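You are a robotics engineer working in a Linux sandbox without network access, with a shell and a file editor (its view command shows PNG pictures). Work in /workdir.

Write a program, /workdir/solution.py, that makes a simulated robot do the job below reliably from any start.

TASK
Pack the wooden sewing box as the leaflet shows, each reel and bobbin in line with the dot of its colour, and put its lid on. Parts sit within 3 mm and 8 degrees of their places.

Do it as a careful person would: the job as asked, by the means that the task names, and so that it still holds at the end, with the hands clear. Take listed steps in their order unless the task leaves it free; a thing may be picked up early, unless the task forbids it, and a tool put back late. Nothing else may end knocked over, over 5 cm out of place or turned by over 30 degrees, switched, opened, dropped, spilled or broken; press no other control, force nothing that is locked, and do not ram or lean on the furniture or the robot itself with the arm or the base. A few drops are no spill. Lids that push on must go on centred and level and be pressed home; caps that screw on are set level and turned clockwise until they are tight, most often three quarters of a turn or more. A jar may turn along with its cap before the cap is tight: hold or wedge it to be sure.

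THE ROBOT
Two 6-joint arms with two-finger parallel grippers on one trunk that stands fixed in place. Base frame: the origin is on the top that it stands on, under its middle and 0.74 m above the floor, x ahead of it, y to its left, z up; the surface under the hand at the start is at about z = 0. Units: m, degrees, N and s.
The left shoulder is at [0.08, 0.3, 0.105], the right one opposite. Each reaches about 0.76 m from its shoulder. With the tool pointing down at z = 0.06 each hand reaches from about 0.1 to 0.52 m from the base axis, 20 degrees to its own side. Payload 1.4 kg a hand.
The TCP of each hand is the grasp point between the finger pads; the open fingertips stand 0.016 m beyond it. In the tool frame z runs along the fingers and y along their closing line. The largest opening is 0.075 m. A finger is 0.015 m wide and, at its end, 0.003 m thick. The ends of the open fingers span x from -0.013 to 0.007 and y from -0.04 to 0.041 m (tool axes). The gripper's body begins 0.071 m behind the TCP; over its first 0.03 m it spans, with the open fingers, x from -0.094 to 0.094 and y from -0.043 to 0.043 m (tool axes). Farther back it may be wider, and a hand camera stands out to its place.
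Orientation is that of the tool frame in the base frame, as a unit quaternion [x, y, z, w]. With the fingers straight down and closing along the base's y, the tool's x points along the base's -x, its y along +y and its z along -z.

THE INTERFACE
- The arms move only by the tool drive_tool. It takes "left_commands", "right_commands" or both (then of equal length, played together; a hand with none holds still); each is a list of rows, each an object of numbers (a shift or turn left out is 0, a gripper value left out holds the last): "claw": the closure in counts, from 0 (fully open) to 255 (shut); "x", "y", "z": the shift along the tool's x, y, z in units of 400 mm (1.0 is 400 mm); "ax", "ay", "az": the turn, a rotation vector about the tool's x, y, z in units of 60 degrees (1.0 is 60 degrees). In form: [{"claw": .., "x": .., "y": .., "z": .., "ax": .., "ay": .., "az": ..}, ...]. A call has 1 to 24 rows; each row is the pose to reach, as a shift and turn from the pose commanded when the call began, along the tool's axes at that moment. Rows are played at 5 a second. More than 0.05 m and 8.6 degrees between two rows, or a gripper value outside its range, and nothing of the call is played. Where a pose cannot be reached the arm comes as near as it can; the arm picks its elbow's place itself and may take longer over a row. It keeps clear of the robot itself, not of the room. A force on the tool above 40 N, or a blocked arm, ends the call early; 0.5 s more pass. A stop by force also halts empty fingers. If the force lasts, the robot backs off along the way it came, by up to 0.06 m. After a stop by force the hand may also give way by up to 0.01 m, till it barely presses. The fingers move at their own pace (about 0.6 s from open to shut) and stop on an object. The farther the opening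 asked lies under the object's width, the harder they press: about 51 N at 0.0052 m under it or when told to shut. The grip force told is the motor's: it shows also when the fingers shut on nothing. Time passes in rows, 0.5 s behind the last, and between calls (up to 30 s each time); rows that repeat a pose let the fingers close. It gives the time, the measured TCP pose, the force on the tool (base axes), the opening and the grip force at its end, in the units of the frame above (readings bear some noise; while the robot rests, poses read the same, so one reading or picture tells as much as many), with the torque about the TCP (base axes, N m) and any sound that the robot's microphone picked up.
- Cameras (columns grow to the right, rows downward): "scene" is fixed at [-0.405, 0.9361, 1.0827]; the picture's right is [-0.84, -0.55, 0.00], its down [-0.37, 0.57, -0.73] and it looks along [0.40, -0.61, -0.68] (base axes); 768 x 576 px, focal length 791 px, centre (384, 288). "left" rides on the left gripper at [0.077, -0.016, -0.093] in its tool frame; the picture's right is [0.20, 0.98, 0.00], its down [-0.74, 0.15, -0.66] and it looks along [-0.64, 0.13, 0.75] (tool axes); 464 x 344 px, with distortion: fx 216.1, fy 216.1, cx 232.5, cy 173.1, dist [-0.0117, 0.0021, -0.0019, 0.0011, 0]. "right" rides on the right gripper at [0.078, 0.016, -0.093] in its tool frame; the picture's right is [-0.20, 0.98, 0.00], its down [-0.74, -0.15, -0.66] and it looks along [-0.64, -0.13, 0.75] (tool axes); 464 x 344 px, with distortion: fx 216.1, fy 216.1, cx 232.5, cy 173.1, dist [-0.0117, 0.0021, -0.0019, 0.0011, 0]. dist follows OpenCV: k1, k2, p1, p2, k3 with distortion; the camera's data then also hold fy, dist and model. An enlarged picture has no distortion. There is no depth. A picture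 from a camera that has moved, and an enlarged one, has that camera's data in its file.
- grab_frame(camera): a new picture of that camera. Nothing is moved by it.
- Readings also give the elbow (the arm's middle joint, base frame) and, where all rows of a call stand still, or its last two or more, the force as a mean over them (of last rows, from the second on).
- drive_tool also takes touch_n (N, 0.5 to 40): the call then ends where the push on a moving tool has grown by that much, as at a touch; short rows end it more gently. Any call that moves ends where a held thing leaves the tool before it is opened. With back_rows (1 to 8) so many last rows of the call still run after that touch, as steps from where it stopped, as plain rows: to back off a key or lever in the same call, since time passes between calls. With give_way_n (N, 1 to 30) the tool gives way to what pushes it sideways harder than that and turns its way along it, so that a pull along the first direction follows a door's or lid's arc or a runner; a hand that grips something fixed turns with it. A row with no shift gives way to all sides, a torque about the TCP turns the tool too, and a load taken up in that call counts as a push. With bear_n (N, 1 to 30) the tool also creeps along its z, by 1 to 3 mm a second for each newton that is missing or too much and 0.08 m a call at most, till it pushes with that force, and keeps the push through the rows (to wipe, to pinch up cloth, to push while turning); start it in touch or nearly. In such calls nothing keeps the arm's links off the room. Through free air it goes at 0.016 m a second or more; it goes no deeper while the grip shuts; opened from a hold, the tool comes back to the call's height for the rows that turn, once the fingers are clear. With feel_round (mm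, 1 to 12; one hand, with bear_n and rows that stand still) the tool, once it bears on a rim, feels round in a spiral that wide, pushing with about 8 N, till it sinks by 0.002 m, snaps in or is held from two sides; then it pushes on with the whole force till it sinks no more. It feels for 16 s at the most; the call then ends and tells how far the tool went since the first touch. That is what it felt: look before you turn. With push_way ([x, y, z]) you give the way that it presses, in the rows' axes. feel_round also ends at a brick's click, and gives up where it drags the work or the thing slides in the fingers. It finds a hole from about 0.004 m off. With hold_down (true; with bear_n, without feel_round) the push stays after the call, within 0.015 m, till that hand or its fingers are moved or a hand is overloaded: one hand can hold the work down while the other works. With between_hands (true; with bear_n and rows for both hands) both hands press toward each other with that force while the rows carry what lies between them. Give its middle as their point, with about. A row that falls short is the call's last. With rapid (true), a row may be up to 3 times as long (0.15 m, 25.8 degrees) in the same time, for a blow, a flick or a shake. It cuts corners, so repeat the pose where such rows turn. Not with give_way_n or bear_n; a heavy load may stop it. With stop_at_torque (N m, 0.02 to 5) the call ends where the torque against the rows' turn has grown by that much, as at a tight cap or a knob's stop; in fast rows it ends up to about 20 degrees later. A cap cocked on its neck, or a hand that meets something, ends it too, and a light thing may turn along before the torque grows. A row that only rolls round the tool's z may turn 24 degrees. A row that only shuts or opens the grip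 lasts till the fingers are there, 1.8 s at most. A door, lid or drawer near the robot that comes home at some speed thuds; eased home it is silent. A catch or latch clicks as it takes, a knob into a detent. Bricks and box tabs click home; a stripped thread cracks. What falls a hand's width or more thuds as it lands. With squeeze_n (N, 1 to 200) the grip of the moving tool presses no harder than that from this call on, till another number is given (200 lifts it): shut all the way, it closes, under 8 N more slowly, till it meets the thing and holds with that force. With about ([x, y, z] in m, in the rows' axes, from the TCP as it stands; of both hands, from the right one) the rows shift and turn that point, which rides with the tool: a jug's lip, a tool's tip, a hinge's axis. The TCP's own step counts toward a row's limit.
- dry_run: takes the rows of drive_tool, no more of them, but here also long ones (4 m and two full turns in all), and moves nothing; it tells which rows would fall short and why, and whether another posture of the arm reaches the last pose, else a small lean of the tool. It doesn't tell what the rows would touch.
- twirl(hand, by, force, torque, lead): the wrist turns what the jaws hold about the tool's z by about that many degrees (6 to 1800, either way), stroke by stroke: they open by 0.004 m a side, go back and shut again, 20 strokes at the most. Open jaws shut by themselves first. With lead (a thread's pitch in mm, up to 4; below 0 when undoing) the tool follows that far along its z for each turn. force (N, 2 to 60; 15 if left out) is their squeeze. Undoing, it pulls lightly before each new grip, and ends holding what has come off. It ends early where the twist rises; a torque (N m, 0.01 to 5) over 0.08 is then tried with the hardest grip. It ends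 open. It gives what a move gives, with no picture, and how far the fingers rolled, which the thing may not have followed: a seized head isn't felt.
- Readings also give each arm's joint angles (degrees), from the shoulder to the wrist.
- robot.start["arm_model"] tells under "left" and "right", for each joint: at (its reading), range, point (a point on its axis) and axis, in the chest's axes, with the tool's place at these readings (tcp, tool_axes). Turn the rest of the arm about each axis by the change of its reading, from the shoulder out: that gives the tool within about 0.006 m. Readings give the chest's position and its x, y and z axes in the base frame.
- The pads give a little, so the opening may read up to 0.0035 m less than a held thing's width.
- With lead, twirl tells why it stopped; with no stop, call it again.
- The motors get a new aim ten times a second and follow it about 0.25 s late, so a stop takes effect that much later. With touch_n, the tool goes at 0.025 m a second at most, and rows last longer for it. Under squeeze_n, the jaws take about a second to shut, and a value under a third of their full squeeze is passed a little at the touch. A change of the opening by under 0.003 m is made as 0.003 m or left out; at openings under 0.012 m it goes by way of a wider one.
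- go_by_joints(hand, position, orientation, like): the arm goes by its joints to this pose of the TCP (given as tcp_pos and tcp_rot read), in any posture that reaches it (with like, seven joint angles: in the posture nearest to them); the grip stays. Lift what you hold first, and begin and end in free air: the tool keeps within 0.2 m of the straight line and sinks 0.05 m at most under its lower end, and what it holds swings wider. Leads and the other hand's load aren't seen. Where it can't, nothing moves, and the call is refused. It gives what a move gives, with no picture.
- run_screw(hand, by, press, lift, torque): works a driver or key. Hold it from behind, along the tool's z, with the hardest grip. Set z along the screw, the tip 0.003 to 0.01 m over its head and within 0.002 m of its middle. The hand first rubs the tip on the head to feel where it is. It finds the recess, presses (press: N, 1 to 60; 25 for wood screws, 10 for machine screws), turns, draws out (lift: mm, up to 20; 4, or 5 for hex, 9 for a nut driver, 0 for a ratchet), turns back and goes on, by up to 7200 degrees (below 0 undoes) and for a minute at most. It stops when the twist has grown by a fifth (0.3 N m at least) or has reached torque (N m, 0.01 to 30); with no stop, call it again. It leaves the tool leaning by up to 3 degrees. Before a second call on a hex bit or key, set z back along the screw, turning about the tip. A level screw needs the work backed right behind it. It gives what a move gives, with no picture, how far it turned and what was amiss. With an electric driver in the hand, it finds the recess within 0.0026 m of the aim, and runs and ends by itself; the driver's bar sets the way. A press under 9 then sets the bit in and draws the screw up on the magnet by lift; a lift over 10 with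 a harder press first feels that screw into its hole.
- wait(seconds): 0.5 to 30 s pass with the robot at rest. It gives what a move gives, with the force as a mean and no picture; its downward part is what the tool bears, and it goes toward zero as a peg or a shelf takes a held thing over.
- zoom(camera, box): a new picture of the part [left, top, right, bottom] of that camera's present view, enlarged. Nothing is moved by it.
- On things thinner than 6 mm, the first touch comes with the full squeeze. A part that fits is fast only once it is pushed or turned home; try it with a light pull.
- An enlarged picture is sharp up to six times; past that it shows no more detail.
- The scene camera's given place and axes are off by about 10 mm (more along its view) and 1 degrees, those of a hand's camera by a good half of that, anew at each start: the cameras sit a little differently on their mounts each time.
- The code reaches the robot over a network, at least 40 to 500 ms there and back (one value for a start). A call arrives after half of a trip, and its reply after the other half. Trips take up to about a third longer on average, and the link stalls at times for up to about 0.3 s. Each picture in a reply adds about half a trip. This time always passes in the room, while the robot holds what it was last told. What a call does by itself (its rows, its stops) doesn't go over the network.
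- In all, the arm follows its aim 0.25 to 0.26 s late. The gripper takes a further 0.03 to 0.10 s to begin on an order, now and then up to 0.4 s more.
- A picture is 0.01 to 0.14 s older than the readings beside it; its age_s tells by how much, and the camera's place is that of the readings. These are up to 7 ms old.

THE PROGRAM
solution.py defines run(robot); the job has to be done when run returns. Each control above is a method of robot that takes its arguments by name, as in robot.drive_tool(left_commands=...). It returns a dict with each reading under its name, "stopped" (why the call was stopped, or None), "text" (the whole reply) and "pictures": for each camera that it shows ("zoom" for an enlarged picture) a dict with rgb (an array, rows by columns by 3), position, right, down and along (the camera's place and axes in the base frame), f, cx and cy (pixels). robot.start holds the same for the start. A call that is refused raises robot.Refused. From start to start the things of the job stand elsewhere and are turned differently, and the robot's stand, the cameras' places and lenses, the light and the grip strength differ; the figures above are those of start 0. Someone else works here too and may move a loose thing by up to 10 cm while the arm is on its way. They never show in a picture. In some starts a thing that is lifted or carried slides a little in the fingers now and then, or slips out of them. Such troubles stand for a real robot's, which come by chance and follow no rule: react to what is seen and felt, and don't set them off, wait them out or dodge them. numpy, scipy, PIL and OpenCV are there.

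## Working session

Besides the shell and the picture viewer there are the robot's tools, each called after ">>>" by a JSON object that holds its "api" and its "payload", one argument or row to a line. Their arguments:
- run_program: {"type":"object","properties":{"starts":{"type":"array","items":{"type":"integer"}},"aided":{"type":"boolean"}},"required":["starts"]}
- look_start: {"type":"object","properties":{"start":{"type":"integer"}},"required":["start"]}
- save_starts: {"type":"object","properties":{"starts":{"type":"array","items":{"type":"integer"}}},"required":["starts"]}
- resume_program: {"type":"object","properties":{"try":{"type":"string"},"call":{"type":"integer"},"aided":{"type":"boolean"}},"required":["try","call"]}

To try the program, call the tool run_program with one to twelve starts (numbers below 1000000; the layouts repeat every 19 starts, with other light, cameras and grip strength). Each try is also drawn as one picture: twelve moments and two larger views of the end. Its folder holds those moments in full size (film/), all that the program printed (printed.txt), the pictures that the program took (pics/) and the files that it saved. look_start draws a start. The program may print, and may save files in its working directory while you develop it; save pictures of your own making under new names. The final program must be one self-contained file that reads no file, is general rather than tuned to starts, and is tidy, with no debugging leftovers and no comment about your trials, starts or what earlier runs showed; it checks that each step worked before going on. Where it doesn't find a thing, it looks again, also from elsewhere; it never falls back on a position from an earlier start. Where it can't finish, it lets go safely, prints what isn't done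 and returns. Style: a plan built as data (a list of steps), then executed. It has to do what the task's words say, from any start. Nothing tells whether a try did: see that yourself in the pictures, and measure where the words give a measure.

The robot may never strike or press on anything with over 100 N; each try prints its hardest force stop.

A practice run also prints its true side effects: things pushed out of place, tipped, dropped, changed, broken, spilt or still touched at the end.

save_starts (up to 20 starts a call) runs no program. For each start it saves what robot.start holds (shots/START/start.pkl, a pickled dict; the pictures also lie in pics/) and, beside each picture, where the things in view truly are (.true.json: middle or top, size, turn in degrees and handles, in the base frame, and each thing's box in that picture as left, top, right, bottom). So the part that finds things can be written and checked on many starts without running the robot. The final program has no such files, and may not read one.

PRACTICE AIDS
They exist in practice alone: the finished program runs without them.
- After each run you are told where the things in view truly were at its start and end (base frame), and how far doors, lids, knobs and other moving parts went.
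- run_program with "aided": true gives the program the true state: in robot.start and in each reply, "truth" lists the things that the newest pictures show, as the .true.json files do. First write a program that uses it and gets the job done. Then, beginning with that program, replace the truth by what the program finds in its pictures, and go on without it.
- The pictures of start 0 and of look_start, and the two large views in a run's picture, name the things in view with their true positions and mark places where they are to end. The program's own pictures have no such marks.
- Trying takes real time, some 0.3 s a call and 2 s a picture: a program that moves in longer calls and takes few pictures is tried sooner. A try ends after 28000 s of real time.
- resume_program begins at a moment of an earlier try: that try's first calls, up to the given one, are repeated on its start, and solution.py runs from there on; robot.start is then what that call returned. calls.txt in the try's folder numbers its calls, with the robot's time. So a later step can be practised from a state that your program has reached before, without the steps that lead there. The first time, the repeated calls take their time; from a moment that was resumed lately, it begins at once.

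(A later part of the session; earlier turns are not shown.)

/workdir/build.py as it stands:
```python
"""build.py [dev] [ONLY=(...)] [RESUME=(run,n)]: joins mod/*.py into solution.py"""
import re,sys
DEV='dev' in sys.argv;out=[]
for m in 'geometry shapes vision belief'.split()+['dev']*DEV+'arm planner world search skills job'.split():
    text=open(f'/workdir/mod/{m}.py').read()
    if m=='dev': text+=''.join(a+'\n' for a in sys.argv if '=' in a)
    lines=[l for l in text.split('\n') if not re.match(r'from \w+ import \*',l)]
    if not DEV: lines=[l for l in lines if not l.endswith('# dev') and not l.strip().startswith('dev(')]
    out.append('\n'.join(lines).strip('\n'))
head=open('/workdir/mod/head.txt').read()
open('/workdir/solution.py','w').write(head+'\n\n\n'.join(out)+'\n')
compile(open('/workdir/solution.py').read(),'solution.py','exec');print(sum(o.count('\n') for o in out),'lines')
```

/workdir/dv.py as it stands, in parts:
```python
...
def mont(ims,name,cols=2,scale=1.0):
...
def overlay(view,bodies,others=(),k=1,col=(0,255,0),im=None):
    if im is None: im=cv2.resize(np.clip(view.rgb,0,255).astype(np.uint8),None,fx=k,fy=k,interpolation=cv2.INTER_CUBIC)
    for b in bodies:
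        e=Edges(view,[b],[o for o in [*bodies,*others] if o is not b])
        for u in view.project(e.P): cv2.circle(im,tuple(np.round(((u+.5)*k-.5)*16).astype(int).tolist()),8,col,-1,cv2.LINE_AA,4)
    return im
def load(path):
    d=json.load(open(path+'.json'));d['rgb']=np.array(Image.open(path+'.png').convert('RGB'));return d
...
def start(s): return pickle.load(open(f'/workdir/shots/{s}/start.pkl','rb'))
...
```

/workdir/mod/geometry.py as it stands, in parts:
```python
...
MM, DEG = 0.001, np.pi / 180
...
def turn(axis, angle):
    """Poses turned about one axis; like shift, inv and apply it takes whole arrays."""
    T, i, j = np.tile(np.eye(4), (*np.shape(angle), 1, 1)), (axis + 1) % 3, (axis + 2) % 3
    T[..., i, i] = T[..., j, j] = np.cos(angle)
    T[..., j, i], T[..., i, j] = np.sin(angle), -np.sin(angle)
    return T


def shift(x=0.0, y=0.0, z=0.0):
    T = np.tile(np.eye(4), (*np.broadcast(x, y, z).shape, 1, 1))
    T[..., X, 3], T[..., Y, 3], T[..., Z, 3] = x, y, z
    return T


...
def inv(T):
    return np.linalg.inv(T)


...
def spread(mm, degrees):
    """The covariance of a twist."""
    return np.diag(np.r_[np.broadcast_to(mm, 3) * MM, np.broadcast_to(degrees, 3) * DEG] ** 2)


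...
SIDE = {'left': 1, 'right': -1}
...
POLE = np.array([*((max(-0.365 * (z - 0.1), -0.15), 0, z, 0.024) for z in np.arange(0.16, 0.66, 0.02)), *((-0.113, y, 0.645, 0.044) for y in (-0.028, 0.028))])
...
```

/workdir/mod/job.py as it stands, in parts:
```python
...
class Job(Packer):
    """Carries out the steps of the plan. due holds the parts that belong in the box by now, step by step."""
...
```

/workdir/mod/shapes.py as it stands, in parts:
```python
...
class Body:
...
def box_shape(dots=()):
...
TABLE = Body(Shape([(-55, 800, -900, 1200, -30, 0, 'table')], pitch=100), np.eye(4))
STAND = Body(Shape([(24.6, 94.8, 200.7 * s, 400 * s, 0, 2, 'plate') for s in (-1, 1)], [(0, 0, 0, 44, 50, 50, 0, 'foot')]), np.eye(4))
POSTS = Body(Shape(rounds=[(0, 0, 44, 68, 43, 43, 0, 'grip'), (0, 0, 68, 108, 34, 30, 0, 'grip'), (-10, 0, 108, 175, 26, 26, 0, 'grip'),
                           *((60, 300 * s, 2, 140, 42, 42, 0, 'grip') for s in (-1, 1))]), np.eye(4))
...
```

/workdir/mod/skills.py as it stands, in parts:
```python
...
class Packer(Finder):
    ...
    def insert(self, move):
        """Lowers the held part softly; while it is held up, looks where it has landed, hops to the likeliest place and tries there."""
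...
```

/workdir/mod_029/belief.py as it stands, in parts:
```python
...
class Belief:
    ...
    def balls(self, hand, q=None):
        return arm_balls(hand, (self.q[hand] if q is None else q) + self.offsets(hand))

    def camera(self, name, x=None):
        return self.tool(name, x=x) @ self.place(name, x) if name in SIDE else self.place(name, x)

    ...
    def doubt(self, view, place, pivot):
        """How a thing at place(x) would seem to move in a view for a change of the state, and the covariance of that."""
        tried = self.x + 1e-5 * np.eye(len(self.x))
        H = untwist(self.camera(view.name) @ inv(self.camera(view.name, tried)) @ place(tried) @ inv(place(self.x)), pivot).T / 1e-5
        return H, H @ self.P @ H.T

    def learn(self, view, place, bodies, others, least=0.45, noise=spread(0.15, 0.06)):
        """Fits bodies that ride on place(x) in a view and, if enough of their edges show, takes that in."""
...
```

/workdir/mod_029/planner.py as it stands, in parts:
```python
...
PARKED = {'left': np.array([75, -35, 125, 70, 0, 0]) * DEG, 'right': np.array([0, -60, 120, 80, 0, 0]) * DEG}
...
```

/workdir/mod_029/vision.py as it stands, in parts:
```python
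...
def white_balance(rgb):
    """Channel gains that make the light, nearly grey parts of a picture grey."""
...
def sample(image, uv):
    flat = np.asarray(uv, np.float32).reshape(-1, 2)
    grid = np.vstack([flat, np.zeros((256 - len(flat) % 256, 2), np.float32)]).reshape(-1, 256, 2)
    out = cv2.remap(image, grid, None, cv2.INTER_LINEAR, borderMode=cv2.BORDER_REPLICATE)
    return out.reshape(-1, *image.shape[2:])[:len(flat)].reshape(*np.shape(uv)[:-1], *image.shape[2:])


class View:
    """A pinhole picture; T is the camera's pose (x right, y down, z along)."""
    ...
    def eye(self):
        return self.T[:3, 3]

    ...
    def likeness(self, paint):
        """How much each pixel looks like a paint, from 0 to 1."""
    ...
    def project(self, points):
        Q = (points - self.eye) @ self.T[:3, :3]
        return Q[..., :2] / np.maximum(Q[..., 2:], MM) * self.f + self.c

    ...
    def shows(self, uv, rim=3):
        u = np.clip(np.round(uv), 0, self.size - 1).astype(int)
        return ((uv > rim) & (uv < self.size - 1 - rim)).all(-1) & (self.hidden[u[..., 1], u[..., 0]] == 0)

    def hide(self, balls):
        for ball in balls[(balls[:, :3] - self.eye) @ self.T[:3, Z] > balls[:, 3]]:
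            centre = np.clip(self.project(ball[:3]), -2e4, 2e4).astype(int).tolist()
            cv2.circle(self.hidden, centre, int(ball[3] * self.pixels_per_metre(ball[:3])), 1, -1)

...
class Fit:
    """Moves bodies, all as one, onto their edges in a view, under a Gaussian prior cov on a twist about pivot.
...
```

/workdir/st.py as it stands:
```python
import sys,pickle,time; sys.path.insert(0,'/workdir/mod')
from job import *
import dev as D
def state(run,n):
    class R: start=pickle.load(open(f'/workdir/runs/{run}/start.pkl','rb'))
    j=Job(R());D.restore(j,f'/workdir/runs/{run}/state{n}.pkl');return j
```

```bash
cd /workdir && export OMP_NUM_THREADS=1 && python - <<'E'
import glob,cv2,json,numpy as np,sys
sys.path.insert(0,'mod')
from vision import *
from dv import load,mont
fs=sorted(glob.glob('runs/032_start1011/pics/*.png'))
ims=[]
for f in fs[3:44]:
    p=load(f[:-4]);v=View('x',p,np.ones(3));im=np.clip(v.rgb,0,255).astype(np.uint8).copy()
    uv=v.project(np.array([0.056,-0.091,0.009]))
    if (np.abs(uv)<5000).all(): cv2.circle(im,uv.astype(int).tolist(),20,(0,255,0),2)
    im=cv2.resize(im,(290,215));cv2.putText(im,f.split('/')[-1][:-4],(2,14),0,0.5,(255,0,255),2);ims.append(im)
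mont(ims[8:36],'a',7)
E
```

```text
(no output)
```

View /workdir/v/a.png

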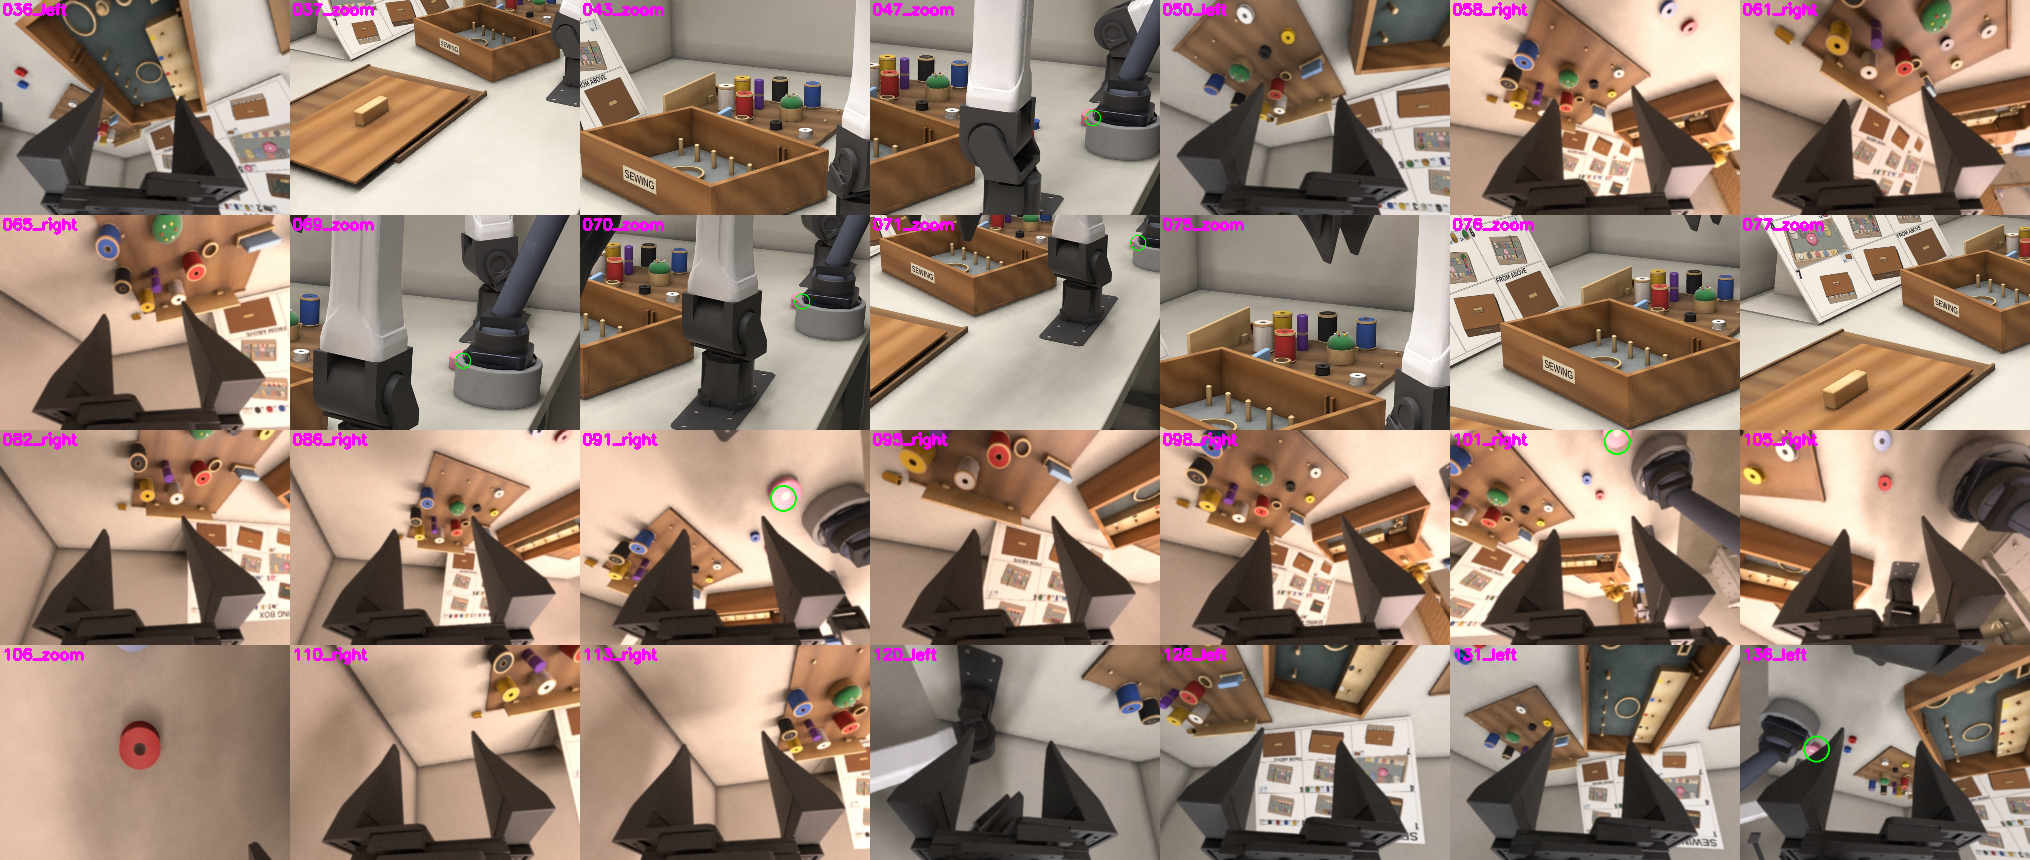

